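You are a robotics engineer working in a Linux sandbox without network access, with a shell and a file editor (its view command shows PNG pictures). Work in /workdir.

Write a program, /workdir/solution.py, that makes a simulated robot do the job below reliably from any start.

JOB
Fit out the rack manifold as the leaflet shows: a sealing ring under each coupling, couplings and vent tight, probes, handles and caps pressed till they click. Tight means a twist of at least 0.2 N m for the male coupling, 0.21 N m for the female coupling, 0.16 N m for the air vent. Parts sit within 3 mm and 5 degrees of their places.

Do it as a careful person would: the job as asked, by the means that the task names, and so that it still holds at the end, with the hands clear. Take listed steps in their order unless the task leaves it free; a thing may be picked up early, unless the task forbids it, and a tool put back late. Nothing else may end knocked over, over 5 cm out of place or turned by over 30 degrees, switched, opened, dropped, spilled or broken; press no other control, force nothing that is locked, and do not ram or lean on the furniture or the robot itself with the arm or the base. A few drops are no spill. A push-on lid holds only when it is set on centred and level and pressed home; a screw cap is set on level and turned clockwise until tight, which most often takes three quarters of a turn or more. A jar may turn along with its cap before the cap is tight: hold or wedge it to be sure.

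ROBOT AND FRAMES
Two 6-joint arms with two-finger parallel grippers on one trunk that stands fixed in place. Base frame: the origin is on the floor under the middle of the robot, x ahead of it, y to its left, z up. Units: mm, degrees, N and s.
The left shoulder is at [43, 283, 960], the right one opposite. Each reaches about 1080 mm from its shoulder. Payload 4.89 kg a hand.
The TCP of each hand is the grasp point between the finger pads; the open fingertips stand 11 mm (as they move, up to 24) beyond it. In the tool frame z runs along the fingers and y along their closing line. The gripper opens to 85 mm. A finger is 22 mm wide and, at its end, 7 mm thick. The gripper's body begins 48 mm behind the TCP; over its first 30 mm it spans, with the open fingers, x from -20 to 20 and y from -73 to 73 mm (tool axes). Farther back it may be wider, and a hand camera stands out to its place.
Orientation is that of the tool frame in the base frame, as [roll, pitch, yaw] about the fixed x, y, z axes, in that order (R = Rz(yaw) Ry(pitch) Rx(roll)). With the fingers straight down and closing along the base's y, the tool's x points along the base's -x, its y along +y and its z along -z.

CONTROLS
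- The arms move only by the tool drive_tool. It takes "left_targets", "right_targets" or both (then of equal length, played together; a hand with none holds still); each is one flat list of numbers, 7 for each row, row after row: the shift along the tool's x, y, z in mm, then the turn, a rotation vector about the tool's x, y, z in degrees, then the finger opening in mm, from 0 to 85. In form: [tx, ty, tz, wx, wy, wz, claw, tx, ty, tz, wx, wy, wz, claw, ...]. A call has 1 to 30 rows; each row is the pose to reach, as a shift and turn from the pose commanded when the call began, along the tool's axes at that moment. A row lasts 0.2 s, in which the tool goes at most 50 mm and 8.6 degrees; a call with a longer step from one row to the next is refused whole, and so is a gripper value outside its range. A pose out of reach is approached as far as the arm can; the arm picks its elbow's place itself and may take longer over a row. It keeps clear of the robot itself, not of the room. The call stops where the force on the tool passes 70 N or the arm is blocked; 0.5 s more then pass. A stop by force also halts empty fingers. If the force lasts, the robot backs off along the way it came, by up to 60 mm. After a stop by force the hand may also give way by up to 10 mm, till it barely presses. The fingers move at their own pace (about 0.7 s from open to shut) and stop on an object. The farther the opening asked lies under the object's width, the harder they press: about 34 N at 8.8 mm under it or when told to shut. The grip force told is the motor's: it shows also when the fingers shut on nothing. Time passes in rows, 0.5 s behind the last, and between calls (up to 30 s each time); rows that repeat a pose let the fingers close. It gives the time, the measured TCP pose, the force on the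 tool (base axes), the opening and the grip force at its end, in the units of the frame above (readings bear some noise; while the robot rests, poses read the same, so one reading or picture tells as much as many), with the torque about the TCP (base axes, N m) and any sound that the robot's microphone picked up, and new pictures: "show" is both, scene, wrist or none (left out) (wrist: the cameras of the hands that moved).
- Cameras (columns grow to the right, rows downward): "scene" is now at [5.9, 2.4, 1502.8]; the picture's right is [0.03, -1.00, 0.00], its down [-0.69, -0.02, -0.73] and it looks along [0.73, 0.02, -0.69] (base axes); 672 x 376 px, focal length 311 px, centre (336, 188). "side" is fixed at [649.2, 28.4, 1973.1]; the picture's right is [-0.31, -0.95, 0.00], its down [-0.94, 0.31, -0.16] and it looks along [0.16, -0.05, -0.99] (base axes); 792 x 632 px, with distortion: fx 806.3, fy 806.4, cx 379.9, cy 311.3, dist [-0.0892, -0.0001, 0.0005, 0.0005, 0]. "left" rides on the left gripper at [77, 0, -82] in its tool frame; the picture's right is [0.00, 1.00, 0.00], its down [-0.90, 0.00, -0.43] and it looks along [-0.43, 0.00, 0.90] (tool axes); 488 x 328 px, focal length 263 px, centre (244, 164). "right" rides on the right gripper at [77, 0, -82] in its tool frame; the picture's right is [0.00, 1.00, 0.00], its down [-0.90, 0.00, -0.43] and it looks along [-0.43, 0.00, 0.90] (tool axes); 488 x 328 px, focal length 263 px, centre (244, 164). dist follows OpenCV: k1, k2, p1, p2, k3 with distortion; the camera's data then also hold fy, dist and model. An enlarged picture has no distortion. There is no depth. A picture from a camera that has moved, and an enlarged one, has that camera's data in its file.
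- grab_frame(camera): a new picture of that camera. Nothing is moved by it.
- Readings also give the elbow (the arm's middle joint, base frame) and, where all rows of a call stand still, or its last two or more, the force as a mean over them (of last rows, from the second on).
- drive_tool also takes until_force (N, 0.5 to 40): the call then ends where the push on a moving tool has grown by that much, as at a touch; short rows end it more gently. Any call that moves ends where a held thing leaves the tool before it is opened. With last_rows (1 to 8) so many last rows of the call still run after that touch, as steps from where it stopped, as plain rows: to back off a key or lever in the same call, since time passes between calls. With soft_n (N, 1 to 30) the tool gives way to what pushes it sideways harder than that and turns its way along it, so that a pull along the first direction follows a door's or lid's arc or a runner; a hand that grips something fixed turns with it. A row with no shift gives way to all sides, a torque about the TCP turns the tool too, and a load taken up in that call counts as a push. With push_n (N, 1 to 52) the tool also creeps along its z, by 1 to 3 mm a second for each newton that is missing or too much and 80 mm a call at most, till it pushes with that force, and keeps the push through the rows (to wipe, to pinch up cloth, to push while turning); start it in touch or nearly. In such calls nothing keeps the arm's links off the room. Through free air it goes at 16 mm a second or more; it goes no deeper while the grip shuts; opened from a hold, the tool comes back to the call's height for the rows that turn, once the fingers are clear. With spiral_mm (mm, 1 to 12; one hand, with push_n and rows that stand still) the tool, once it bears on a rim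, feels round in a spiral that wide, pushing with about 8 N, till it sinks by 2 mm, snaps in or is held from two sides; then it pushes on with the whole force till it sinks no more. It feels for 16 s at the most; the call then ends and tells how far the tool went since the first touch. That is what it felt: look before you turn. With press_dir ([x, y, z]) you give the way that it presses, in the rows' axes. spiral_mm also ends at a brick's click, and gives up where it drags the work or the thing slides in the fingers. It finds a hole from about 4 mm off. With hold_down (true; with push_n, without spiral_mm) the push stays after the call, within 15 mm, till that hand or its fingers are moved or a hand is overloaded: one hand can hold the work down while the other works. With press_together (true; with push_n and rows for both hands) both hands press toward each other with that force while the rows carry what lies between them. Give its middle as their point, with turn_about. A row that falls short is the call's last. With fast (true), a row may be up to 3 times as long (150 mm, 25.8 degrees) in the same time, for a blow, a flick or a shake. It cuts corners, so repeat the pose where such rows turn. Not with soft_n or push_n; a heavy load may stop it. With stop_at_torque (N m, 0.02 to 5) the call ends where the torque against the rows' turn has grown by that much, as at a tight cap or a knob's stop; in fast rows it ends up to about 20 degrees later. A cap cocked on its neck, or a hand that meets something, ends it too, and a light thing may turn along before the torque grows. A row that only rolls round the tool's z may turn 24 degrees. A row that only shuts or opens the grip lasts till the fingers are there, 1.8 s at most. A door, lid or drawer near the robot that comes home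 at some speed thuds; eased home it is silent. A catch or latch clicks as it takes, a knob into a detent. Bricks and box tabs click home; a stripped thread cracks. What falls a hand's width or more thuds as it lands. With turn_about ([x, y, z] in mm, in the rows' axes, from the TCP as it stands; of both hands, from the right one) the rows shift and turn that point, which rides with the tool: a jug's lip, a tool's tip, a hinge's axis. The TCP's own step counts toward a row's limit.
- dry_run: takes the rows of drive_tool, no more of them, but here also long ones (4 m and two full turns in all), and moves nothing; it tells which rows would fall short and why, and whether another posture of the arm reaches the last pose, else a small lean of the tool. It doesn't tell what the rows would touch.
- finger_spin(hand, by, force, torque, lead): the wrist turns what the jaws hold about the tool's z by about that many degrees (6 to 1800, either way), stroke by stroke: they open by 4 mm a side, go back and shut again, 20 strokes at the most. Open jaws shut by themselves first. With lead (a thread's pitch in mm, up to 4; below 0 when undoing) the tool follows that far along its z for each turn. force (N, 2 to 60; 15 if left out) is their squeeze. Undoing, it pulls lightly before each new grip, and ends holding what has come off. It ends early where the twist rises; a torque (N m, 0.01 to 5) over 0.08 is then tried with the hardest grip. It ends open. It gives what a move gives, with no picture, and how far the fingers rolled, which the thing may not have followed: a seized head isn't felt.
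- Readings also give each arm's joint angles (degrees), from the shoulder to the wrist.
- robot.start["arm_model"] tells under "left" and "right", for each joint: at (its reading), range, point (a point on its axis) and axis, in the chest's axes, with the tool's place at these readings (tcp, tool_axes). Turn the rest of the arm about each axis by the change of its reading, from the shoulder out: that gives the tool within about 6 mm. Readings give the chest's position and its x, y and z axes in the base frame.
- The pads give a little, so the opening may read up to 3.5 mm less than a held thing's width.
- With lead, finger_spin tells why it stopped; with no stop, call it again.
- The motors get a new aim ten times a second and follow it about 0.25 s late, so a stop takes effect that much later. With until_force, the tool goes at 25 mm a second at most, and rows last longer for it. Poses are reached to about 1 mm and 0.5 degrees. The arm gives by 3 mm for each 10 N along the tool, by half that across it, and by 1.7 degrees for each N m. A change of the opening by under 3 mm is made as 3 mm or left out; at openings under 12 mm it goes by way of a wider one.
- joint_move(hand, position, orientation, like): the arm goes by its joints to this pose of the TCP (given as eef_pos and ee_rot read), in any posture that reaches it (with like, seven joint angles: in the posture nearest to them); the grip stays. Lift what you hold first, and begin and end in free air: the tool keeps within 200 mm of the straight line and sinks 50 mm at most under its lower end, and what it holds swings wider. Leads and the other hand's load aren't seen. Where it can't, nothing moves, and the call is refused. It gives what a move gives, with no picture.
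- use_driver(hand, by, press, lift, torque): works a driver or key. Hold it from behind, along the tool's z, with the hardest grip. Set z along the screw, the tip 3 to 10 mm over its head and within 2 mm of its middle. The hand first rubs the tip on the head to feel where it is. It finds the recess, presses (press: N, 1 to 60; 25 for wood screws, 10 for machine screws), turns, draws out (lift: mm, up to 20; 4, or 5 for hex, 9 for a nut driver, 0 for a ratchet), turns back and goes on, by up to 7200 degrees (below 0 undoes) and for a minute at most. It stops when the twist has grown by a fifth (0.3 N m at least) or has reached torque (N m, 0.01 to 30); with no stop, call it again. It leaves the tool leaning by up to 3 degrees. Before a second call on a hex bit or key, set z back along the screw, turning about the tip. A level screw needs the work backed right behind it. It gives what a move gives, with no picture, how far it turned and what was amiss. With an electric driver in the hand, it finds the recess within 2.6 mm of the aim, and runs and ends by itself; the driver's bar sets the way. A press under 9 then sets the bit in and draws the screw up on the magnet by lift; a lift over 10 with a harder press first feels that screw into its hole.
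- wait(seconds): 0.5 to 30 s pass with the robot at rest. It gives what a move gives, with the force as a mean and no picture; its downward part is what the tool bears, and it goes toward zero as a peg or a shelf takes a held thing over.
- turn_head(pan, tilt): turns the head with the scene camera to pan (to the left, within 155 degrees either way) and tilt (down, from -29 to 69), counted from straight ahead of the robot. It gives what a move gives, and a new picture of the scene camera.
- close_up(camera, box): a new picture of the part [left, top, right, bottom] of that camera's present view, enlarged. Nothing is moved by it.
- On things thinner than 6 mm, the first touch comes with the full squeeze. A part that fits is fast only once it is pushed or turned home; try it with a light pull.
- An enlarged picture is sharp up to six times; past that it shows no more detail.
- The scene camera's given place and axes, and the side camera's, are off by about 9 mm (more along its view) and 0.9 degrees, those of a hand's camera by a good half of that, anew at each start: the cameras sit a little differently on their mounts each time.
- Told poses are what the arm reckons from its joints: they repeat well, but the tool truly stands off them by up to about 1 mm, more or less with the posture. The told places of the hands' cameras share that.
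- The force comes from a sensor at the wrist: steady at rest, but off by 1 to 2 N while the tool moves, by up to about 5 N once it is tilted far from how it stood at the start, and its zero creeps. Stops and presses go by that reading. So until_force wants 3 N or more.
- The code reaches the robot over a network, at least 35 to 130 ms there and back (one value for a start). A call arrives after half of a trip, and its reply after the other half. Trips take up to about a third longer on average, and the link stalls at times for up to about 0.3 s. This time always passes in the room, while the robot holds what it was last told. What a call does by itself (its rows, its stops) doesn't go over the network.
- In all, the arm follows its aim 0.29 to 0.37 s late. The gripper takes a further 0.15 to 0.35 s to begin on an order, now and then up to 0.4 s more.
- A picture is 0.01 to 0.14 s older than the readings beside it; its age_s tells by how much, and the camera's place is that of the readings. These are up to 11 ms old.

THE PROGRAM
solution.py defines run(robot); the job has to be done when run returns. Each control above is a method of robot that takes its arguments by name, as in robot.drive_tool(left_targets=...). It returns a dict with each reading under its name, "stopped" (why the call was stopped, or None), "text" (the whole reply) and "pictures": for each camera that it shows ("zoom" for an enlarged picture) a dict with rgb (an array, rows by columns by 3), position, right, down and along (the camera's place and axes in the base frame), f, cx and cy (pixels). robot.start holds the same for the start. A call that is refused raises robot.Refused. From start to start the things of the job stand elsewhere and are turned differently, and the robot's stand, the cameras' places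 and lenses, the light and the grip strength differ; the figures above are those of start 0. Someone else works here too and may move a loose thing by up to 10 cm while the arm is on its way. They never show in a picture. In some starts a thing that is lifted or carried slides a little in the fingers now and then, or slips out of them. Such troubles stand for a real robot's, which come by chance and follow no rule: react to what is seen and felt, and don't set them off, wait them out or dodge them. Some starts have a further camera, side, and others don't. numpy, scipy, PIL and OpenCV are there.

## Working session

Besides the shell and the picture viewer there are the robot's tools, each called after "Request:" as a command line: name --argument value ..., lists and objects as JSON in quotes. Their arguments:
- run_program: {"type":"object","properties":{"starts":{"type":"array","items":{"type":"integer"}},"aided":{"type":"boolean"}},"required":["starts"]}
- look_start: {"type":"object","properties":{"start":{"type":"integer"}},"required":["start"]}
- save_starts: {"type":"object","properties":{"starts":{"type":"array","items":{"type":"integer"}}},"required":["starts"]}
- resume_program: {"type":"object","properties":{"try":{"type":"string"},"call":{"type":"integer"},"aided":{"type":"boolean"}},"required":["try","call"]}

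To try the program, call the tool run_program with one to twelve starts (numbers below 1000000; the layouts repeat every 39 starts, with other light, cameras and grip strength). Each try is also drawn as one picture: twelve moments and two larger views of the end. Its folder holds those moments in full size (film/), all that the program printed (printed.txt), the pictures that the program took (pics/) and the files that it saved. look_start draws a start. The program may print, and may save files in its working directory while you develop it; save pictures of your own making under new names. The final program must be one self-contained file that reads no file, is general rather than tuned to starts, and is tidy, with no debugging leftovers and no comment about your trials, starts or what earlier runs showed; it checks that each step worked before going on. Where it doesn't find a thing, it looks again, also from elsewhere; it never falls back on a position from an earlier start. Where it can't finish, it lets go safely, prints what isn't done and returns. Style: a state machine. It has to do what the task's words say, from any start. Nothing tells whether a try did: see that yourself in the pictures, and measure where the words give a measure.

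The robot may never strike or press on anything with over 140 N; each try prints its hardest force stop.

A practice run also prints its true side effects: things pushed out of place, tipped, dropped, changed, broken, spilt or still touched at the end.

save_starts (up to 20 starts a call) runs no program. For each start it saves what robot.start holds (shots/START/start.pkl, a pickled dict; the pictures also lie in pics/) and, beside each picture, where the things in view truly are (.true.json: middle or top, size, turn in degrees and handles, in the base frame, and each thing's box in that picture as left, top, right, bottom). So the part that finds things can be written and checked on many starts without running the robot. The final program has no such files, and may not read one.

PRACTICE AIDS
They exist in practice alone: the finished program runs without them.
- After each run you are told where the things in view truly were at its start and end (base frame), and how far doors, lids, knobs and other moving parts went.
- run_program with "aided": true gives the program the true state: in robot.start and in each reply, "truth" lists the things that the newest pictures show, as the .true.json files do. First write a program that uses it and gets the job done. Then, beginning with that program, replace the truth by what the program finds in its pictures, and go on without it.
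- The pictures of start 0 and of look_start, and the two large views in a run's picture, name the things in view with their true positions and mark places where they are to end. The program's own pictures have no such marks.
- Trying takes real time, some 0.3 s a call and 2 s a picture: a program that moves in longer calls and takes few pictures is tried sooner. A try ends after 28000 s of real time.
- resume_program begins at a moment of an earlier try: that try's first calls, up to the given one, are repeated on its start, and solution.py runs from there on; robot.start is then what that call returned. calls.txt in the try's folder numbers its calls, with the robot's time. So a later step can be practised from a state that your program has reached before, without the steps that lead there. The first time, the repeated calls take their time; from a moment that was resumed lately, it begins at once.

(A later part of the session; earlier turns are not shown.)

```bash
cd /workdir && cat src/h_arm.py
```

```text
# ---------------------------------------------------------------------------
# The robot's arms and cameras
# ---------------------------------------------------------------------------

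class Setback(Exception):
    """A step did not work out; the state machine decides how to go on."""


class Upset(Setback):
    """A setback which shows that the table is not as it was surveyed."""


class Link:
    """Passes calls to the robot and keeps its newest readings."""

    def __init__(self, robot):
        self.robot = robot
        self.readings = dict(robot.start)
        self.sounds = []

    def call(self, control, **arguments):
        try:
            reply = getattr(self.robot, control)(**arguments)
        except self.robot.Refused as refusal:
            raise Setback(f"{control} was refused: {refusal}") from None
        self.readings.update(reply)
        if reply.get("heard"):
            self.sounds.append(str(reply["heard"]))
            if DEBUG: log('  heard', reply["heard"])
        return reply


class Camera:
    def __init__(self, link, name):
        self.link, self.name = link, name
        self.mount = np.eye(4)
        self.whole = View(link.robot.start["pictures"][name])
        self.balance = colour_balance(self.whole.rgb)

    def told(self):
        return self.whole.told

    def develop(self, picture):
        return View(picture, self.mount, self.balance)

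    def outlook(self, told=None):
        """The camera's whole field as it stands now, without taking a picture."""
        view = copy.copy(self.whole)
        view.told, view.mount = self.told() if told is None else told, self.mount
        return view

    def picture(self):
        return self.develop(self.link.call("grab_frame", camera=self.name)["pictures"][self.name])

    def close_up(self, point, height):
        """An enlarged picture that covers this many mm round the point."""
        view = self.outlook()
        share = np.clip(height * view.scale(point) / view.size[1], 1 / 6, 1.0)
        if share > 0.9:
            return self.picture()
        half = view.size * share / 2
        centre = np.clip(view.project(point) + 0.5, half, view.size - half)
        box = np.clip(np.r_[centre - half, centre + half], 0, np.r_[view.size, view.size])
        reply = self.link.call("close_up", camera=self.name, box=box.tolist())
        return self.develop(reply["pictures"]["zoom"])


class HandCamera(Camera):
    def __init__(self, link, arm):
        super().__init__(link, arm.name)
        self.arm = arm
        self.in_tool = inverse(arm.pose) @ self.whole.told

    def told(self):
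        return self.arm.pose @ self.in_tool

    def develop(self, picture):
        view, opening = super().develop(picture), round(min(self.arm.opening, 85))
        view.told = self.arm.corrected(view.told @ inverse(self.in_tool)) @ self.in_tool
        tool = view.told @ inverse(self.in_tool)
        view.gripper = [Thing("hand", shape, tool) for shape in (finger_shape(opening), link_shape(opening))]
        if self.arm.load:
            view.gripper.append(Thing("load", self.arm.load.shape, tool @ self.arm.load.pose))
        return view


class Arm:
    """The aim is the commanded pose. The arm's own reckoning is corrected by an offset and, for each span, a height."""

    ROW_MM, ROW_DEGREES, ROWS = 46.0, 8.2, 30
    GIVE = 0.3

    def __init__(self, link, name, world):
        self.link, self.name, self.world = link, name, world
        self.load, self.grip_width, self.lead = None, 0.0, 0.0
        self.offset, self.heights = np.zeros(2), {}
        self.sign = 1.0 if name == "left" else -1.0
        self.model = Kinematics(link.readings["arm_model"][name], np.array(link.readings["chest position"]))
        self.base = self.model.base * self.model.mirror
        self.aim, self.claw = self.pose, min(self.opening, 85.0)
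        self.camera = HandCamera(link, self)

    def reading(self, what):
        return np.array(self.link.readings[f"{self.name}_{what}"], float)

    @property
    def pose(self):
        rotation = Rotation.from_euler("xyz", self.reading("ee_rot"), degrees=True)
        return self.corrected(pose(self.reading("eef_pos"), rotation.as_matrix()))

    def span(self, point):
        return norm((point - self.base)[..., :2])

    def corrected(self, T, sign=1.0):
        """A pose of the arm's own reckoning in the common frame, or with the other sign the reverse."""
        height = np.interp(self.span(T[:3, 3]), *zip(*sorted(self.heights.items()))) if self.heights else 0.0
        return shifted(T, sign * np.r_[self.offset, height])

    def correct(self, point, shift):
        """Learns that the hand stands this much off its reckoning at this point."""
        told = self.corrected(self.aim, -1)
        self.offset = self.offset + shift[:2]
        self.heights[self.span(point)] = self.corrected(pose(point))[2, 3] - point[2] + shift[2]
        self.aim = self.corrected(told)

    @property
    def opening(self):
        return float(self.reading("opening"))

    @property
    def force(self):
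        return self.reading("ft_force")

    def act(self, control, **arguments):
        """A control that moves the hand by itself."""
        reply = self.link.call(control, hand=self.name, **arguments)
        self.aim, self.claw = self.pose, min(self.opening, 85.0)
        return reply

    def astray(self):
        """Whether the hand's position, and whether its turn, differ from the aim by more than the arm gives."""
        miss, give = untwist(inverse(self.aim) @ self.pose), self.GIVE * max(norm(self.force) - 3, 0)
        return norm(miss[:3]) > 2.0 + give + self.lead, norm(miss[3:]) > 1.0 + give

    def drive(self, poses, claw=None, **options):
        """Plays these poses as rows; returns why they were stopped, or None."""
        self.claw = self.claw if claw is None else float(np.clip(claw, 0, 85))
        poses = list(poses)
        while True:
            rows = [untwist(inverse(self.corrected(self.aim, -1)) @ self.corrected(p, -1)) for p in poses[:self.ROWS]]
            count = next((k for k, row in enumerate(rows) if k and norm(row[3:]) > 150), len(rows))
            targets = np.c_[rows[:count], np.full(count, self.claw)].ravel().tolist()
            stop = self.link.call("drive_tool", **{f"{self.name}_targets": targets}, **options)["stopped"]
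            self.aim, poses = poses[count - 1], poses[count:]
            self.lead *= norm(rows[count - 1][:3]) < 12
            if stop or "push_n" in options:
                self.aim = self.pose if stop else pose(self.pose[:3, 3] - self.GIVE * options["push_n"] * EZ, self.aim[:3, :3])
                return stop
            if any(self.astray()):
                self.rest()
                goal, (shifted_off, turned_off) = self.aim, self.astray()
                self.aim = pose((self.pose if shifted_off else goal)[:3, 3], (self.pose if turned_off else goal)[:3, :3])
                if len(self.rows_to(self.aim, goal, 15.0)) > 1:
                    return "it fell short of its goal"
            if not poses:
                return None
            poses = self.rows_to(self.aim, poses[0]) + poses[1:]

    def play(self, rows, claw=None):
        """Rows through free air, until the hand rests at the last of them."""
        goal = rows[-1]
        for _ in range(3):
            stop = self.drive(rows + [goal], claw)
            if stop:
                raise (Upset if "force" in stop or "blocked" in stop else Setback)(f"the {self.name} arm was stopped: {stop}")
            if np.allclose(self.aim, goal):
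                return
            rows = self.rows_to(self.aim, goal)
        raise Setback(f"the {self.name} arm does not reach its goal")

    def push(self, force, rows=5, **options):
        """Presses straight down with this force, then eases off; returns why it was stopped, or None."""
        stop = self.drive([self.aim] * rows, push_n=force, press_dir=(-self.aim[2, :3]).tolist(), **options)
        if not stop:
            self.drive([shifted(self.aim, self.GIVE * force * EZ)])
        return stop

    def press(self, force):
        """Presses down and lifts off again. It gives way sideways, since the arm's bending would push the work outward."""
        start, inward = self.pose, unit((self.base - self.aim[:3, 3]) * (1, 1, 0))
        if not self.drive([self.aim] * 8, push_n=force, press_dir=(-self.aim[2, :3]).tolist(), soft_n=1):
            self.aim = shifted(self.pose, force * (0.1 * inward - 0.5 * EZ))
        if DEBUG: log('  press', force, 'z %.1f' % self.pose[2, 3], self.force, untwist(inverse(start) @ self.pose))
        lifted = shifted(start, (self.pose[2, 3] - start[2, 3] + 2) * EZ)
        self.drive([lifted] * 3)
        self.aim = self.pose
        self.settle(lifted)

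    def rows_to(self, start, goal, step=ROW_MM):
        change = untwist(inverse(start) @ goal)
        count = math.ceil(max(norm(change[:3]) / step, norm(change[3:]) / self.ROW_DEGREES, 1) - 0.01)
        return [start @ twist(change * k / count) for k in range(1, count + 1)]

    def rows_through(self, goals, step=ROW_MM):
        rows = [self.aim]
        for goal in goals:
            rows += self.rows_to(rows[-1], goal, step)
        return rows[1:]

    def glide(self, *goals, claw=None, step=ROW_MM):
        self.play(self.rows_through(goals, step), claw)

    def swing(self, start, goal):
        """Poses from start to goal with the joints moving evenly."""
        first, last = self.model.solve(start)[0], self.model.solve(goal)[0]
        change = untwist(inverse(start) @ goal)
        count = math.ceil(max(norm(change[:3]) / self.ROW_MM, norm(change[3:]) / self.ROW_DEGREES, 1))
        while True:
            rows = [self.model.forward(first + (last - first) * k / count) for k in range(count + 1)]
            steps = np.array([untwist(inverse(a) @ b) for a, b in zip(rows, rows[1:])])
            excess = max(norm(steps[:, :3]).max() / self.ROW_MM, norm(steps[:, 3:]).max() / self.ROW_DEGREES)
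            if excess <= 1:
                return rows[1:]
            count = max(count + 1, int(count * excess))

    def settle(self, goal):
        """Goes to the goal and works the arm's slack out as far as it can, by giving the aim a lead."""
        if norm(self.aim[:3, 3] - goal[:3, 3]) > 0.01:
            self.glide(goal)
        for _ in range(3):
            miss = untwist(inverse(self.pose) @ goal)
            if norm(miss[:3]) > 0.5 or norm(miss[3:]) > 0.5:
                self.lead += 0.5 * norm(miss[:3])
                self.play([self.aim @ twist(0.5 * miss)])

    def feel(self, goal, force, step=4.0):
        """Goes toward the goal until it touches something; tells whether it did."""
        start = self.aim
        stop = self.drive(self.rows_to(start, goal, step), until_force=force)
        if stop and "force" not in stop:
            raise Setback(f"the {self.name} arm was stopped: {stop}")
        if stop and "row's line" in stop:
            way = goal[:3, 3] - start[:3, 3]
            self.aim = blend(start, goal, (self.pose[:3, 3] - start[:3, 3]) @ way / (way @ way))
        return bool(stop)

    def rise(self, height, step=25.0, claw=None):
        """Goes straight up, or up and inward where the arm's reach ends."""
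        self.glide(self.within_reach(shifted(self.aim, height * EZ), 3), claw=claw, step=step)

    def within_reach(self, T, spare=15.0):
        """The pose drawn toward the arm's base until the arm reaches it."""
        poses = shifted(T, np.outer(np.arange(0, 300, 3.0), unit((self.base - T[:3, 3]) * (1, 1, 0))))
        return poses[self.model.reaches(poses, spare).argmax()]

    def set_claw(self, opening):
        self.drive([self.aim] * 2, opening)
        return self.opening

    def rest(self):
        self.link.call("wait", seconds=0.5)

    def room(self, poses, opening, things, load=None, spacing=14.0, fingers=True, table=True):
        """The least distance of the arm, its hand and a load from the table and the things, for each pose."""
        shapes = [hand_shape(), link_shape(round(opening))] + [finger_shape(round(opening))] * fingers
        points = [shape.skin(spacing) for shape in shapes] + ([apply(load.pose, load.shape.skin(spacing / 2))] if load else [])
        placed = carried(poses, np.vstack(points))
        joints = self.model.solve(poses)[2]
        along = np.array([(1, 0, 0, 0), (0, 1, 0, 0), (0, 0, 1, 0), (0, 0, 0.8, 0.2), (0, 0, 0.6, 0.4), (0, 0, 0.3, 0.7)])
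        links = self.world.clearance(along @ joints, things, 95.0) - 68
        hand = (self.world.clearance if table else self.world.gaps)(placed, things)
        return np.minimum(hand.min(-1), links.min(-1))

    def lifted(self, T):
        """Poses within reach over this one, from the lowest up."""
        inward = unit((self.base - T[:3, 3]) * (1, 1, 0))
        for height in (0, 50, 100, 170, 260):
            options = [shifted(T, height * EZ + back * inward) for back in (0, 30, 70, 130) if back <= height]
            yield from itertools.islice((option for option in options if self.model.reaches(option, 4)), 1)

    def route(self, start, goal, opening):
        """Rows from start to goal that keep clear of everything, or None."""
        things = self.world.known()
        room = lambda rows: self.room(rows, opening, things, self.load, 22.0).min()
        ends = []
        for T in (start, goal):
            least = min(room([T]) - 1.5, 4.0)
            ends.append([top for top in self.lifted(T) if room(self.rows_to(T, top, 8.0)) > least] or [T])
        for a, b in sorted(itertools.product(*ends), key=lambda ab: ab[0][2, 3] + ab[1][2, 3]):
            rows = self.swing(a, b)
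            halves = [blend(p, q, 0.5) for p, q in zip([a] + rows, rows)]
            needed = 18.0 if len(rows) > 3 else min(18.0, room([a, b]) - 2)
            if self.model.reaches(np.array(rows), 2).all() and room(rows + halves) > needed:
                up = self.rows_to(start, a) + [a] if norm(a[:3, 3] - start[:3, 3]) > 1 else []
                down = [b] + self.rows_to(b, goal) if norm(b[:3, 3] - goal[:3, 3]) > 1 else []
                return up + rows + down
        return None

    def travel(self, goal, claw=None):
        """Goes to a free pose by a way that touches nothing."""
        opening = max(self.opening, claw or 0.0)
        rows = self.route(self.aim, goal, opening)
        if rows is None:
            home = fingers_down((520, 300 * self.sign, self.world.level + 300))
            legs = self.route(self.aim, home, opening), self.route(home, goal, opening)
            if None in legs:
                raise Setback(f"no free way for the {self.name} arm")
            rows = legs[0] + legs[1]
        self.play(rows + [goal] * 2, claw)

    def park(self):
        goal = fingers_down((400, 600 * self.sign, self.world.level + 270))
        if norm(self.pose[:3, 3] - goal[:3, 3]) > 20:
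            self.travel(goal, None if self.load else 85)

    def effort(self, poses, start=None):
        """Roughly the seconds that it takes to get to these poses."""
        start = self.aim if start is None else start
        turned = abs(self.model.solve(poses)[0] - self.model.solve(start)[0]).max(-1)
        return np.maximum(turned / 40, norm(np.asarray(poses)[..., :3, 3] - start[:3, 3]) / 230)

    def vantage(self, point, distance, apart_from=(), ignoring=()):
        """A pose from which the camera looks down at the point, well apart from the given eyes."""
        camera = self.camera.in_tool @ self.camera.mount
        out = unit((point - self.base) * (1, 1, 0))
        leans = [turn(np.cross(out, EZ), a) @ turn(out, b) for a, b in
                 ((0, 0), (-12, 0), (12, 0), (25, 0), (38, 0), (0, 18), (0, -18), (25, 18), (25, -18))]
        turns = np.array([lean @ frame(-EZ, heading(yaw)) for lean in leans for yaw in range(0, 360, 30)])
        aims = unit([(u, v, 1) for u in (-0.3, 0, 0.3) for v in (-0.25, -0.05)])
        rays = np.einsum("nij,aj->nai", turns @ camera[:3, :3], aims).reshape(-1, 3)
        poses = np.tile(np.eye(4), (len(rays), 1, 1))
        poses[:, :3, :3] = np.repeat(turns, len(aims), 0)
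        poses[:, :3, 3] = point - rays * distance - poses[:, :3, :3] @ camera[:3, 3]
        cost = (np.degrees(np.arccos(-rays[:, 2])) / 16) ** 2 + self.effort(poses)
        for eye in apart_from:
            cost += (np.maximum(32 - np.degrees(np.arccos((rays @ unit(point - eye)).clip(-1, 1))), 0) / 4) ** 2
        things = self.world.known(*ignoring)
        lines = point - rays[:, None] * np.arange(15, 130, 8.0)[:, None]
        cost += 0.5 * np.maximum(16 - self.world.gaps(lines, things).min(1), 0)
        for k in np.argsort(np.where(self.model.reaches(poses, 12), cost, np.inf))[:60]:
            if self.model.reaches(poses[k], 12) and self.room([poses[k]], 85, self.world.known(), self.load, 22.0) > 12:
                return poses[k]
        raise Setback(f"the {self.name} arm finds no place to look from")

    def look(self, point, distance, height, apart_from=(), ignoring=()):
        """Goes and takes a picture that covers this many mm round the point."""
        goal = self.vantage(point, distance, apart_from, ignoring)
        self.travel(goal, None if self.load else 85)
        return self.camera.close_up(point, height)
```

```bash
cd /workdir && cat src/m_mounting.py
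```

```text
# ---------------------------------------------------------------------------
# Working on the manifold
# ---------------------------------------------------------------------------

def spare_reach(arm, points):
    """How many mm farther the arm could reach with its fingers down at working height over these points."""
    tools = shifted(fingers_down((0, 0, arm.world.level + 165)), np.asarray(points) * (1, 1, 0))
    return arm.model.solve(tools)[1]


@dataclass
class Drag:
    """The hand takes a bar at the grip, tips the manifold by the tilt, a motion in the base frame, and shifts it."""
    arm: Arm
    grip: np.ndarray
    tilt: np.ndarray
    shift: np.ndarray
    in_the_way: list


def bar_grips(arms):
    """The arms and poses in which one of the bars can be taken."""
    world = arms[0].world
    M = world.manifold.pose
    poses = [fingers_down(apply(M, (x, y, 24 + finger_tip(36))), side * M[:3, 1])
             for x in (-148, -66, 6, 63, 113) for y in BAR_Y.values() for side in (1, -1)]
    ways = [(arm, shifted(T, np.outer((0, 60), EZ))) for arm in arms for T in poses]
    return [(arm, way[0]) for arm, way in ways
            if arm.model.reaches(way, 10).all() and arm.room(way, 54, world.known(), spacing=6.0).min() > 3]


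def tilts(manifold, grips):
    """The ways to tip the manifold over an edge of its footprint, as (rise of the other edge, motion, grips that bear it)."""
    corners, middle = apply(manifold.pose, FOOTPRINT), manifold.pose[:3, 3]
    for first, second, third, _ in (np.roll(corners, k, 0) for k in range(4)):
        edge, inward = second - first, third - second
        bearing_grips = []
        for arm, T in grips:
            lever, weight_lever = (T[:3, 3] - first) @ unit(inward), (middle - first) @ unit(inward)
            if lever > weight_lever + 30:
                foot = middle + (middle - T[:3, 3]) * weight_lever / (lever - weight_lever)
                bearing_grips += [(arm, T)] * bool(-0.15 < (foot - first) @ edge / (edge @ edge) < 1.15)
        for rise in (30, 55, 75) if bearing_grips else ():
            R = turn(edge, math.degrees(math.asin(rise / norm(inward))))
            tilt = pose(first - R @ first, R)
            if apply(tilt @ manifold.pose, manifold.shape.corners)[:, 2].min() > first[2] - 0.5:
                yield rise, tilt, bearing_grips


def stages(T, tilt, shift):
    """The poses that this one passes while the manifold is tipped, shifted and let down."""
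    tipping = np.array([blend(T, tilt @ T, share) for share in (0, 0.3, 0.6)])
    return np.concatenate([tipping, shifted(tilt @ T, np.outer(np.linspace(0, 1, 12), shift)), shifted(tipping, shift)])


def drag_grip(grips, tilt, shift):
    """The grip out of these that turns the manifold least in this motion, as (lever, arm, pose), or None."""
    def lever(arm, T):
        return abs(np.cross(T[:3, 3] - arm.world.manifold.pose[:3, 3], unit(shift))[2])

    for arm, T in sorted(grips, key=lambda grip: lever(*grip) + 3 * grip[0].effort(grip[1])):
        way = np.concatenate([stages(T, tilt, shift)[[3, 9, 14, 15]], [shifted(T, shift + 60 * EZ)]])
        if arm.model.reaches(way, 10).all() and arm.room(way, 54, arm.world.fixtures).min() > 3:
            return lever(arm, T), arm, T
    return None


def plan_drag(arms, ports, trapped=None):
    """The easiest drag that leaves these ports within reach and a part that is trapped by the manifold in the open."""
    world = arms[0].world
    manifold, shifts, grips = world.manifold, level_shifts(180, 10.0), bar_grips(arms)
    places = np.array([world.place(port) for port in ports]) + shifts[:, None]
    spare = np.max([spare_reach(arm, places) for arm in arms], 0).min(1)
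    costs = norm(shifts) + 8 * np.clip(28 - spare, 0, 40)
    skins = {thing: apply(thing.pose, thing.shape.skin(6.0 if isinstance(thing, Part) else 15.0))
             for thing in world.fixtures + world.loose() if thing.pose is not None}
    ways = [(0, np.eye(4), grips)]
    if trapped:
        room = world.gaps(skins[trapped] - shifts[:, None], [manifold], 60.0).min(1)
        costs += np.where(room > 30, 3 * (60 - room), np.inf)
        ways += tilts(manifold, grips)
    else:
        costs[spare < 12] = np.inf
    tolls = {thing: 300 if thing is trapped else 60 if isinstance(thing, Part) else 1000 for thing in skins}
    needed = {thing: min(world.gaps(skin, [manifold]).min() - 0.5, 4.0) for thing, skin in skins.items()}
    options = [(costs[k] + 1.5 * rise, shifts[k], *way) for k in np.argsort(costs)[:250] for rise, *way in ways]
    best, bound = None, math.inf
    for cost, shift, tilt, usable in sorted(options, key=lambda option: option[0]):
        if cost >= bound:
            break
        relative, met = manifold.pose @ np.linalg.inv(stages(manifold.pose, tilt, shift)), []
        for thing in sorted(skins, key=tolls.get, reverse=True):
            if cost < bound and world.gaps(carried(relative, skins[thing]), [manifold], 5.0).min() < needed[thing]:
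                cost, met = cost + tolls[thing], met + [thing]
        grip = drag_grip(usable, tilt, shift) if cost < bound else None
        if grip and cost + grip[0] / 2 < bound:
            in_the_way = [part for part in met if part in world.parts and part is not trapped]
            best, bound = Drag(*grip[1:], tilt, shift, in_the_way), cost + grip[0] / 2
    if best is None:
        raise Setback("there is no way to shift the manifold")
    return best


def drag_manifold(drag):
    arm, T, is_tipped = drag.arm, drag.grip, not np.allclose(drag.tilt, np.eye(4))
    arm.travel(shifted(T, 60 * EZ), 54)
    if arm.feel(T, 7, 5.0):
        raise Upset("the fingers met something on their way to the bar")
    arm.set_claw(26)
    if is_tipped:
        arm.feel(shifted(drag.tilt @ T, 4 * EZ), 35, 4.0)
    start = arm.pose[:3, 3]
    arm.feel(shifted(arm.aim, drag.shift), 35, 4.0)
    moved = (arm.pose[:3, 3] - start) * (1, 1, 0)
    if is_tipped:
        arm.feel(shifted(T, moved), 35, 3.0)
    arm.world.move_manifold(shifted(arm.world.manifold.pose, moved))
    arm.set_claw(54)
    arm.rise(65)


def sight_place(arm, job, eyes):
    """Looks at the job's place; returns the view and how far off the place lies, or None if it doesn't show."""
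    world, port = arm.world, job.port
    centre = world.place(port)
    if job.kind in CAPS or job.kind is HANDLE:
        carrier = job.needs.part if job.kind in CAPS else Thing("valve", VALVE, world.manifold.pose @ pose((port.x, port.y, 0)))
        view = arm.look(carrier.middle, 200, 70, eyes, [carrier])
        sights = [(view, hidden_from(view, carrier.middle, world.known(carrier, world.manifold)))]
        T, quality = find_upright(carrier.shape, carrier.pose, sights, 8, (0, 20, 40) if job.kind in CAPS else (0,))
        at = centre + T[:3, 3] - carrier.pose[:3, 3]
    else:
        view = arm.look(centre, 190, 2 * port.rims[1][0] + 24, eyes, [job.part])
        others = world.known(world.manifold, job.part, job.needs and job.needs.part)
        at, quality = find_rims(view, centre, port.rims, 7, hidden_from(view, centre, others))
    if DEBUG: log('  place', job, at - centre, 'q %.2f' % quality)
    return view, (at - centre) * (1, 1, 0) if quality > 0.3 else None


def locate_place(arm, job):
    """Corrects the manifold's position by a look at the job's place; a large correction needs a second look."""
    world, eyes, offsets = arm.world, [], [np.zeros(3)]
    for _ in range(3):
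        view, offset = sight_place(arm, job, eyes)
        eyes.append(view.eye)
        if offset is not None:
            if norm(offset) < 2.5 or any(norm(offset - other) < 1.5 for other in offsets):
                world.move_manifold(shifted(world.manifold.pose, offset))
                return view
            offsets.append(offset)
    raise Upset(f"the place for the {job} is not where it was")


def find_ring(world, job, view):
    """The pose of a ring that lies in or on this job's port, and how far off its middle; None and infinity without one."""
    seat, rings = world.manifold.pose @ job.seat, [part for part in world.parts if part.kind is job.kind]
    sights = [(view, hidden_from(view, seat[:3, 3], world.known(world.manifold, *rings)))]
    T, quality = find_upright(rings[0].shape, seat, sights, 14)
    offset = norm((T - seat)[:2, 3])
    if DEBUG: log('  ring', (T - seat)[:3, 3], 'q %.2f' % quality)
    return (T, offset) if quality > (0.15 if offset < RING_PLAY else 0.3) else (None, math.inf)


def insert(arm, job, part):
    """Lowers the held part into its place, feeling for the opening if it meets the rim."""
    world, hold = arm.world, part.kind.holds[0]
    for _ in range(3):
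        grip = inverse(arm.load.pose)
        fit = best_fit(arm, part, hold, grip, seats_of(world, job, hold, grip), arm.aim)
        if fit is None:
            raise Setback(f"there is no room to fit the {job}")
        T = fit[0]
        arm.travel(shifted(T, (job.depth + 16) * EZ))
        if not measure_load(arm, part):
            break
    else:
        raise Setback(f"the {part.name} keeps sliding in the fingers")
    if job.kind in RINGS:
        arm.settle(shifted(T, 3 * EZ))
        arm.feel(shifted(arm.aim, -5 * EZ), 3, 1.0)
        if DEBUG: log('  lowered', job, (arm.pose - T)[:3, 3])
        return
    arm.settle(shifted(T, (job.depth + 6) * EZ))
    arm.feel(shifted(arm.aim, -(job.depth + 8) * EZ), 4, 1.0)
    stop = None
    for spiral in ({}, {"spiral_mm": 4}, {"spiral_mm": 6}, None):
        left = arm.pose[2, 3] - T[2, 3]
        if DEBUG: log('  lowered', job, 'left %.1f of %.1f' % (left, job.depth), (arm.pose - T)[:2, 3], 'F', arm.force, (stop or '')[30:60])
        if left < (2.5 if job.kind is PROBE and "snap" not in arm.link.sounds else -4.0):
            break
        if left < (job.depth - 1.2 if stop else 0.68 * job.depth):
            dragged = (arm.pose - T)[:3, 3] * (1, 1, 0)
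            world.move_manifold(shifted(world.manifold.pose, dragged * (norm(dragged) > 3 and not stop)))
            return
        if spiral is not None:
            stop = arm.push(10, 2 if spiral else 5, **spiral)
    arm.rise(job.depth + 15)
    raise Setback(f"the {job} does not go in")


def grip_in_place(arm, job, proud):
    """Sets the open fingers round a part that stands in its port."""
    world, part, hold = arm.world, job.part, job.kind.holds[0]
    seats = shifted(world.manifold.pose @ job.seat, proud * EZ) @ spins(10)
    fit = best_fit(arm, part, hold, top_grips(part, job.kind.tips)[0], seats, arm.aim)
    if fit is None:
        raise Setback(f"there is no room to take hold of the {job}")
    arm.travel(shifted(fit[0], 45 * EZ), hold.width + 12)
    if arm.feel(fit[0], 7, 5.0):
        raise Setback(f"the fingers met something on their way to the {job}")


def screw_home(arm, job):
    """Turns the part between the fingers until the twist says that it is tight; a second try first undoes it a little."""
    if job.tries > 1:
        arm.act("finger_spin", by=-540, force=25, lead=-job.pitch)
    for _ in range(3):
        stop = arm.act("finger_spin", by=1800, force=25, torque=job.torque, lead=job.pitch)["stopped"]
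        if DEBUG: log('  spin', stop, arm.link.readings.get('fingers rolled'), arm.link.readings.get('strokes'), 'z %.1f' % arm.pose[2, 3], 'open', arm.opening)
        if stop:
            break
    arm.set_claw(job.kind.holds[0].width + 14)
    arm.rise(40)
    if "torque" not in (stop or ""):
        raise Setback(f"the {job} does not get tight")


def fingertips_at_home(arm, job):
    """The pose in which the closed fingertips rest on the job's part once it is home."""
    height = 20.0 if job.kind is HANDLE else job.part.shape.high[2]
    T = fingertips_on(arm, apply(arm.world.manifold.pose @ job.seat, height * EZ))
    if T is None:
        raise Setback(f"the fingertips do not reach the {job}")
    return T


def touch_top(arm, job):
    """Sets the closed fingertips on the part; returns how far it stands proud."""
    T = fingertips_at_home(arm, job)
    arm.travel(shifted(T, (job.depth + 12) * EZ), 0)
    proud = touch_down(arm, T, job.depth + 4)
    if DEBUG: log('  top', job, 'proud %.1f' % proud)
    return proud


def press_home(arm, job):
    """Presses on with the fingertips, harder and harder, until the part clicks."""
    for force in (15, 25, 35, 45, 52):
        if job.clicked:
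            return
        arm.link.sounds.clear()
        arm.press(force)
        job.clicked = "snap" in arm.link.sounds
```

```bash
cd /workdir && cat src/n_machine.py
```

```text
# ---------------------------------------------------------------------------
# The state machine
# ---------------------------------------------------------------------------

State = enum.Enum("State", "SPOT_MANIFOLD CALIBRATE SURVEY TAKE_STOCK FEEL_TABLE CHOOSE_JOB SHIFT_MANIFOLD LOCATE SEARCH "
                           "PLAN MOVE_PART FIT CHECK_RING FEEL_SEAT SCREW PRESS CHECK_HOME RECOVER FINISH END")


class Assembly:
    """Each state has a method of its name, which does the state's work and returns the next state."""

    JOB_SETBACKS, JOB_MOVES, JOB_TRIES, ALL_SETBACKS = 12, 24, 3, 40

    def __init__(self, robot):
        self.link, self.world, self.jobs = Link(robot), World(), make_jobs()
        self.arms = [Arm(self.link, name, self.world) for name in ("left", "right")]
        self.head = Camera(self.link, "scene")
        self.arm, self.job, self.part, self.pick = self.arms[0], None, None, None
        self.findings, self.surveyed, self.levelled, self.trapped = {}, False, False, None
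        self.views, self.visited = [], []
        self.setbacks = self.failed_recoveries = 0

    def run(self):
        state = State.SPOT_MANIFOLD
        while state is not State.END:
            if DEBUG: trace(self, state)
            try:
                state = getattr(self, state.name.lower())()
            except Setback as setback:
                state = self.set_back(state, setback)

    def set_back(self, state, setback):
        print(f"Setback: {setback}.")
        if DEBUG: log('SETBACK', state.name, self.job, '|', setback)
        self.setbacks += 1
        self.failed_recoveries = self.failed_recoveries + 1 if state is State.RECOVER else 0
        if self.job:
            self.job.setbacks += 1
        if isinstance(setback, Upset) or (self.job and self.job.setbacks % 3 == 0):
            self.surveyed = False
        return State.RECOVER if self.setbacks < self.ALL_SETBACKS and self.failed_recoveries < 5 else State.FINISH

    def use(self, arm):
        """Makes this the working arm, with the other one out of its way."""
        for other in self.arms:
            if other is not arm:
                self.arm = other
                other.park()
        self.arm = arm
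        return arm

    def nearest_arms(self, point):
        """The arms, the one that is better placed for this point first."""
        return sorted(self.arms, key=lambda arm: arm.span(point) - 40 * (arm is self.arm))

    def fitters(self, job):
        place = self.world.place(job.port)
        return [arm for arm in self.nearest_arms(place) if spare_reach(arm, place) > 8]

    def spots(self):
        """Free spots from which the present job's part can go on to its place."""
        fitters = self.fitters(self.job) if self.job else []
        return free_spots([self.arm] + (fitters[:1] if self.arm not in fitters else []), self.part)

    def spot_manifold(self):
        for arm in self.arms:
            arm.park()
        middle = np.r_[self.world.AREA.mean(0), self.world.level + BAR_TOP]
        for pan, aside in ((None, 0), (20, 300), (-20, -300), (0, 0)):
            if pan is not None:
                self.link.call("turn_head", pan=pan, tilt=45)
                self.head.whole = self.head.picture()
            T, score = spot_manifold(self.world, [self.head.close_up(middle + aside * EY, 460)])
            if DEBUG: log('  scene score %.2f' % score)
            if score > 0.3:
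                self.world.move_manifold(T)
                return State.CALIBRATE if len(self.findings) < 2 else State.SURVEY
        raise Setback("the manifold is not in sight")

    def calibrate(self):
        for arm in self.arms:
            if arm not in self.findings:
                self.findings[arm] = calibrate(self.use(arm))
        reconcile(self.world, self.findings)
        return State.SURVEY

    def survey(self):
        world = self.world
        if world.fixtures:
            find_manifold(self.use(self.nearest_arms(world.manifold.middle)[0]))
        arms = sorted(self.arms, key=lambda arm: arm is not self.arm)
        self.views, self.visited = [view for arm in arms for view in overview(self.use(arm))], []
        find_fixtures(world, self.views)
        if DEBUG: log('  fixtures', [(f.name, f.pose[:2, 3].round(), round(bearing(f.pose[:3, 0]))) for f in world.fixtures])
        self.surveyed = True
        return State.TAKE_STOCK

    def take_stock(self):
        """Inspects the places where the last wide views show something of a missing part's colour."""
        spots = [spot for spot in leads(self.world, self.views) if all(norm(spot - old) > 25 for old in self.visited)]
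        if not spots or len(self.visited) > 30:
            if DEBUG: stock(self)
            return State.CHOOSE_JOB if self.levelled else State.FEEL_TABLE
        spot = min(spots[:8], key=lambda p: (self.nearest_arms(p)[0] is not self.arm, norm(p - self.arm.aim[:3, 3])))
        self.visited.append(spot)
        inspect(self.use(self.nearest_arms(spot)[0]), spot)
        return State.TAKE_STOCK

    def feel_table(self):
        self.levelled = True
        for arm in sorted(self.arms, key=lambda arm: arm is not self.arm):
            for spot, _ in free_spots([arm], None)[:1]:
                touch_table(self.use(arm), spot)
        return State.CHOOSE_JOB

    def open_jobs(self):
        return [job for job in self.jobs if not job.done and job.setbacks < self.JOB_SETBACKS]

    def choose_job(self):
        self.job = job = next((job for job in self.open_jobs() if job.needs is None or job.needs.done), None)
        if job is None:
            return State.FINISH
        lost = [part for part in self.world.loose() if part.pose is None and part.last_seen is not None]
        if lost and job.moves < self.JOB_MOVES / 2:
            self.part, job.moves = lost[0], job.moves + 0.5
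            return State.SEARCH
        if not all(self.fitters(other) for other in self.open_jobs()) and (job.setbacks < 3 or not self.fitters(job)):
            self.trapped = None
            return State.SHIFT_MANIFOLD
        if job.part is None:
            return State.LOCATE
        self.use(self.arm if self.arm in self.fitters(job) else self.fitters(job)[0])
        return State.CHECK_RING if job.kind in RINGS else State.FEEL_SEAT

    def shift_manifold(self):
        """Drags the manifold within the arms' reach and off a trapped part, after clearing the way."""
        world = self.world
        self.count_move()
        drag = plan_drag(self.arms, [job.port for job in self.open_jobs()], self.trapped)
        if DEBUG: log('  drag', drag.shift, 'tilt %.0f' % angle_between(drag.tilt[:3, 2], EZ), drag.arm.name, apply(inverse(world.manifold.pose), drag.grip[:3, 3]), [p.name for p in drag.in_the_way])
        world.reserved = [Thing("manifold", world.manifold.shape, shifted(world.manifold.pose, drag.shift))]
        if state := self.clear_away(drag.in_the_way):
            return state
        self.use(drag.arm)
        drag_manifold(drag)
        world.reserved, self.job.moves = [], self.job.moves - 0.5
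        find_manifold(drag.arm)
        if self.trapped:
            self.trapped.failed_closings.clear()
        return State.CHOOSE_JOB

    def count_move(self):
        self.job.moves += 1
        if self.job.moves > self.JOB_MOVES:
            self.job.setbacks = self.JOB_SETBACKS
            raise Setback(f"the {self.job} does not come any nearer to being fitted")

    def locate(self):
        """Chooses a part for the job and measures how it lies now."""
        job, place = self.job, self.world.place(self.job.port)
        parts = [part for part in self.world.loose() if (part.kind, part.colour) == (job.kind, job.colour)]
        self.part = part = min(parts, key=lambda p: math.inf if p.pose is None else norm(p.middle - place))
        if part.pose is None:
            return State.SEARCH
        self.count_move()
        inspect(self.use(self.nearest_arms(part.middle)[0]), part.middle)
        if DEBUG: log('  located', part.name, part.pose is not None and (part.middle, part.pose[:3, 2], round(float(part.quality), 2)))
        return State.LOCATE if part.pose is None else State.PLAN

    def search(self):
        """Looks for a missing part: round where it was last, then all over the table, then from other sides."""
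        job, place = self.job, self.part.last_seen
        job.searches += 1
        self.views, self.visited = [], []
        if place is not None:
            self.part.last_seen, place = None, np.r_[place[:2], self.world.level]
            job.searches -= 1
            arm = self.use(self.nearest_arms(place)[0])
            for _ in range(2):
                self.views.append(arm.look(place, 340, 400, [view.eye for view in self.views]))
        elif job.searches % 2:
            return State.SURVEY
        elif job.searches < 5:
            for spot in hiding_places(self.world):
                arm, eyes = self.use(self.nearest_arms(spot)[0]), [spot + 300 * EZ] * (job.searches > 2)
                self.views.append(arm.look(spot, 300, 400, eyes))
        else:
            job.setbacks = self.JOB_SETBACKS
            raise Setback(f"the {self.part.name} is nowhere to be seen")
        return State.TAKE_STOCK

    def plan(self):
        """Fits the part if it lies right for that; else stands it up, lays it in the open, or makes room round it."""
        world, job, part = self.world, self.job, self.part
        off = inverse(world.manifold.pose @ job.seat) @ part.pose
        aside, height = (RING_PLAY, 4.0) if job.kind in RINGS else (3.0, job.depth - 1.2)
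        if norm(off[:2, 3]) < aside and abs(off[2, 3]) < height and off[2, 2] > 0.995 and job.tries < self.JOB_TRIES:
            job.part, part.seat = part, job.seat @ off
            return State.CHOOSE_JOB
        skin = apply(part.pose, part.shape.skin(6.0))
        is_hemmed_in = world.gaps(skin, [world.manifold], 40.0).min() < 30 and skin[:, 2].min() < world.level + 25
        if not is_hemmed_in or len(part.failed_closings) < 2:
            for arm in self.nearest_arms(part.middle):
                self.pick = plan_fitting(arm, job, part) if arm in self.fitters(job) else None
                if self.pick:
                    self.use(arm)
                    return State.FIT
            if self.choose_move():
                return State.MOVE_PART
        gaps = {other: world.gaps(skin, [other], 60.0).min() for other in world.loose()
                if other is not part and other.pose is not None}
        if state := self.clear_away(sorted((other for other in gaps if gaps[other] < 45), key=gaps.get)):
            return state
        if not is_hemmed_in or part.pose is None:
            raise Setback(f"there is no way to get at the {part.name}")
        self.trapped = part
        return State.SHIFT_MANIFOLD

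    def choose_move(self):
        """Finds an arm and a pick for moving the present part to a free spot, upright if it can; tells whether there is one."""
        working, part = self.arm, self.part
        for as_found, self.arm in itertools.product((False, True), self.nearest_arms(part.middle)):
            spots = self.spots()
            standing = None if as_found or part.kind is PROBE else plan_move(self.arm, part, Rest.STANDING, spots)
            awkward = not standing or standing.cost > 10 + 3 * part.times_laid
            lying = plan_move(self.arm, part, Rest.AS_FOUND if as_found else Rest.LYING, spots) if awkward else None
            if DEBUG: log('  moves', self.arm.name, as_found, standing and round(standing.cost, 1), lying and round(lying.cost, 1))
            self.pick = standing if standing and (not lying or standing.cost < lying.cost + 6) else lying
            if self.pick:
                self.use(self.arm)
                return True
        self.arm = working
        return False

    def clear_away(self, parts):
        """The state that takes the first movable one of these parts to a free spot, or None."""
        for self.part in (part for part in parts if part.pose is not None):
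            inspect(self.use(self.nearest_arms(self.part.middle)[0]), self.part.middle)
            if self.part.pose is None:
                return State.CHOOSE_JOB
            if self.choose_move():
                return State.MOVE_PART
        return None

    def move_part(self):
        take(self.arm, self.part, self.pick)
        set_down(self.arm, self.part, self.pick, self.spots())
        return State.CHOOSE_JOB

    def fit(self):
        """Checks the place and what lies in it, then takes the part there."""
        world, arm, job, part = self.world, self.arm, self.job, self.part
        view = locate_place(arm, job)
        if job.torque and job.needs and find_ring(world, job.needs, view)[1] > RING_PLAY + 1:
            job.needs.done = False
            raise Setback(f"the ring for the {job} is not in its seat")
        lost = [other for other in world.loose() if other.kind is job.kind and other.pose is None]
        if job.kind in RINGS and lost and norm(part.middle - world.place(job.port)) > 20:
            if find_ring(world, job, view)[0] is not None:
                job.part = lost[0]
                return State.CHECK_RING
        take(arm, part, self.pick)
        self.link.sounds.clear()
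        insert(arm, job, part)
        job.part, job.tries, job.clicked = part, 0, "snap" in self.link.sounds
        part.seat, held = inverse(self.world.manifold.pose) @ arm.pose @ arm.load.pose, arm.load.pose
        if job.torque and norm(held[:2, 3]) < 1.5 and angle_between(held[:3, 2], -EZ) < 2.5:
            part.pose, arm.load = arm.pose @ held, None
            return State.SCREW
        let_go(arm, part, 2.5 if job.kind in RINGS else 5.0)
        return State.CHECK_RING if job.kind in RINGS else State.FEEL_SEAT

    def give_up_seat(self):
        """From now on the job's part counts as lying loose somewhere near its place."""
        job = self.job
        job.part.lose(self.world.place(job.port))
        job.part = None
        raise Setback(f"the {job} does not sit in its place")

    def take_back(self, T):
        """From now on the job's part counts as loose in this pose, to be put in anew."""
        self.count_move()
        self.part, self.job.part = self.job.part, None
        self.part.pose, self.part.seat, self.part.quality = T, None, 0.5

    def accept(self):
        job = self.job
        job.part.seat, job.done = job.seat, True
        self.world.move_manifold(self.world.manifold.pose)
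        print(f"Fitted: the {job}.")
        return State.CHOOSE_JOB

    def check_ring(self):
        """A ring that lies on the lip of its port is taken again."""
        job = self.job
        job.tries += 1
        T, offset = find_ring(self.world, job, locate_place(self.arm, job))
        if T is None:
            self.give_up_seat()
        if offset < RING_PLAY:
            return self.accept()
        self.take_back(shifted(T, (job.depth + 0.5) * EZ))
        return State.PLAN

    def feel_seat(self):
        """Touches the part that was put in its place; one that has withstood several tries to fasten it is taken out."""
        arm, job = self.arm, self.job
        proud = touch_top(arm, job)
        if not -3 < proud < job.depth - 1.2:
            arm.rise(30)
            self.give_up_seat()
        if job.tries >= self.JOB_TRIES:
            arm.rise(30)
            self.take_back(shifted(self.world.manifold.pose @ job.seat, proud * EZ))
            job.tries = 0
            return State.MOVE_PART if self.choose_move() else State.CHOOSE_JOB
        if not job.torque:
            return State.PRESS
        arm.rise(15)
        grip_in_place(arm, job, proud)
        return State.SCREW

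    def screw(self):
        self.job.tries += 1
        screw_home(self.arm, self.job)
        return State.CHECK_HOME

    def press(self):
        self.job.tries += 1
        press_home(self.arm, self.job)
        self.arm.rise(6, 6.0)
        if not self.job.clicked:
            raise Setback(f"the {self.job} has not clicked")
        return State.CHECK_HOME

    def check_home(self):
        """A part that has clicked or got tight must also stand at the right height."""
        proud = touch_top(self.arm, self.job)
        self.arm.rise(30)
        if abs(proud) > 2.3:
            self.job.clicked = False
            raise Setback(f"the {self.job} is not down in its place")
        return self.accept()

    def recover(self):
        """Gets the hand free and empty, then takes up the work where it stands."""
        arm = self.arm
        if arm.load and not still_holds(arm):
            self.part.lose(arm.pose[:3, 3])
            arm.load = None
        if arm.load and self.failed_recoveries > 1:
            abandon(arm, self.part)
        if arm.room([arm.aim], arm.opening, self.world.known(), arm.load) < 15:
            arm.feel(arm.within_reach(shifted(arm.aim, 50 * EZ), 3), 12, 5.0)
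        if arm.load:
            set_down(arm, self.part, self.pick, self.spots())
        return State.CHOOSE_JOB if self.surveyed else State.SPOT_MANIFOLD

    def finish(self):
        """Lets go of whatever is held, takes both hands clear and reports."""
        for arm in sorted(self.arms, key=lambda arm: arm is not self.arm):
            try:
                if arm.load:
                    abandon(arm, self.part)
                arm.park()
            except Setback as setback:
                print(f"The {arm.name} arm stays where it is: {setback}.")
        left = [str(job) for job in self.jobs if not job.done]
        print("Not done: " + "; ".join(left) + "." if left else "The manifold is fitted out.")
        return State.END


def run(robot):
    Assembly(robot).run()
```

```bash
cd /workdir && cat cl.py; ls runs/027_start41 | head -20; sed -n '1228,1232p' runs/027_start41/calls.txt | cut -c1-300; cat t2.py | head -30; cat t25.py
```

```text
"""cl.py RUN a b : calls with pose/force readings"""
import sys, dev, numpy as np
np.set_printoptions(precision=1,suppress=True,linewidth=200)
h='left'; run,a,b=sys.argv[1],int(sys.argv[2]),int(sys.argv[3])
for n,name,args,r in dev.calls('runs/'+run):
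    if not a<=n<=b or name in('close_up','grab_frame'): continue
    h=args.get('hand') or ('left' if 'left_targets' in args else 'right' if 'right_targets' in args else h)
    t=np.reshape(args.get(h+'_targets',[0]*7),(-1,7)); o={k:v for k,v in args.items() if 'targets' not in k and k not in('press_dir','hand')}
    print(n,name[:5],h[0],len(t),t[-1],o or '','->',np.array(r[h+'_eef_pos']),'F',np.array(r[h+'_ft_force']),'w',r[h+'_opening'],r[h+'_finger_force'],(r.get('stopped') or '')[-95:-50],r.get('heard') or '')
calls.txt
debug.txt
film
film.png
keep.pkl
log.pkl
pics
printed.txt
solution.py
states
1228 2197.0 s drive_tool
1229 2199.3 s drive_tool
1230 2200.7 s drive_tool
1231 2201.9 s drive_tool
1232 2203.0 s drive_tool
from dev import *
import sys,lib,time
exec(open('exp/devtools.py').read())
class Stub:
    def __init__(s,n): s.start=pickle.load(open(f'/workdir/shots/{n%39}/start.pkl','rb'))
def load(run,n=None):
    """machine restored at the last saved state at or before call n"""
    ns=sorted(int(os.path.basename(f)[:-4]) for f in glob.glob(f'runs/{run}/states/*.pkl')); k=max(x for x in ns if n is None or x<=n)
    d=pickle.load(open(f'runs/{run}/states/{k}.pkl','rb')); m=Assembly(Stub(int(run.split('start')[1]))); g={}; exec(open('exp/full.py').read(),globals()); resume(m,d); return m
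def show(W):
    for p in W.parts: print(p.name, None if p.pose is None else (p.middle, p.pose[:3,2], round(float(p.quality),2)))
def views_at(run,m,ns):
    """Views of the hand cameras at these call numbers (nearest picture at or before)"""
    pf=picfiles('runs/'+run); out=[]; keep=dict(m.link.readings); st={}
    for n,name,kw,r in calls('runs/'+run):
        st.update({k:v for k,v in r.items() if k!='pictures'})
        if n in ns and n in pf and kw.get('camera') in('left','right'):
            p=dict(list(r['pictures'].values())[0]); p['rgb']=np.array(Image.open(pf[n]).convert('RGB'))
            m.link.readings.update(st); a=m.arms[kw['camera']=='right']; out.append(a.camera.develop(p))
    m.link.readings=keep
    return out
import re,glob,collections,numpy as np
D=collections.defaultdict(list); Q=collections.defaultdict(list)
for f in glob.glob('runs/027_start*/debug.txt'):
    cur=None
    for l in open(f):
        if m:=re.search(r'place \w+ (.*?) on the.*q (\S+)',l): Q[m[1]].append(float(m[2]))
        if m:=re.search(r'top \w+ (.*?) on the.*proud (\S+)',l):
            if cur and cur['z'] and cur['k']==m[1]: D[m[1]].append((cur['p'],float(m[2]),cur['f'],cur['z'][-2]-cur['z'][-1] if len(cur['z'])>1 else np.nan)); cur=None
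            else: cur=dict(k=m[1],p=float(m[2]),z=[],f=0)
        elif cur and (m:=re.search(r' press (\d+) z (\S+)',l)): cur['z'].append(float(m[2])); cur['f']=int(m[1])
for k,v in D.items():
    v=np.array(v); print(k,len(v),'before',np.percentile(v[:,0],(0,10,50,100)).round(1),'after',np.percentile(v[:,1],(0,50,95,100)).round(1),collections.Counter(v[:,2].astype(int).tolist()),'last step',np.nanpercentile(v[:,3],(0,10,50)).round(1))
for k,v in Q.items(): print(k,np.percentile(v,(0,5,10,20,50)).round(2))
```

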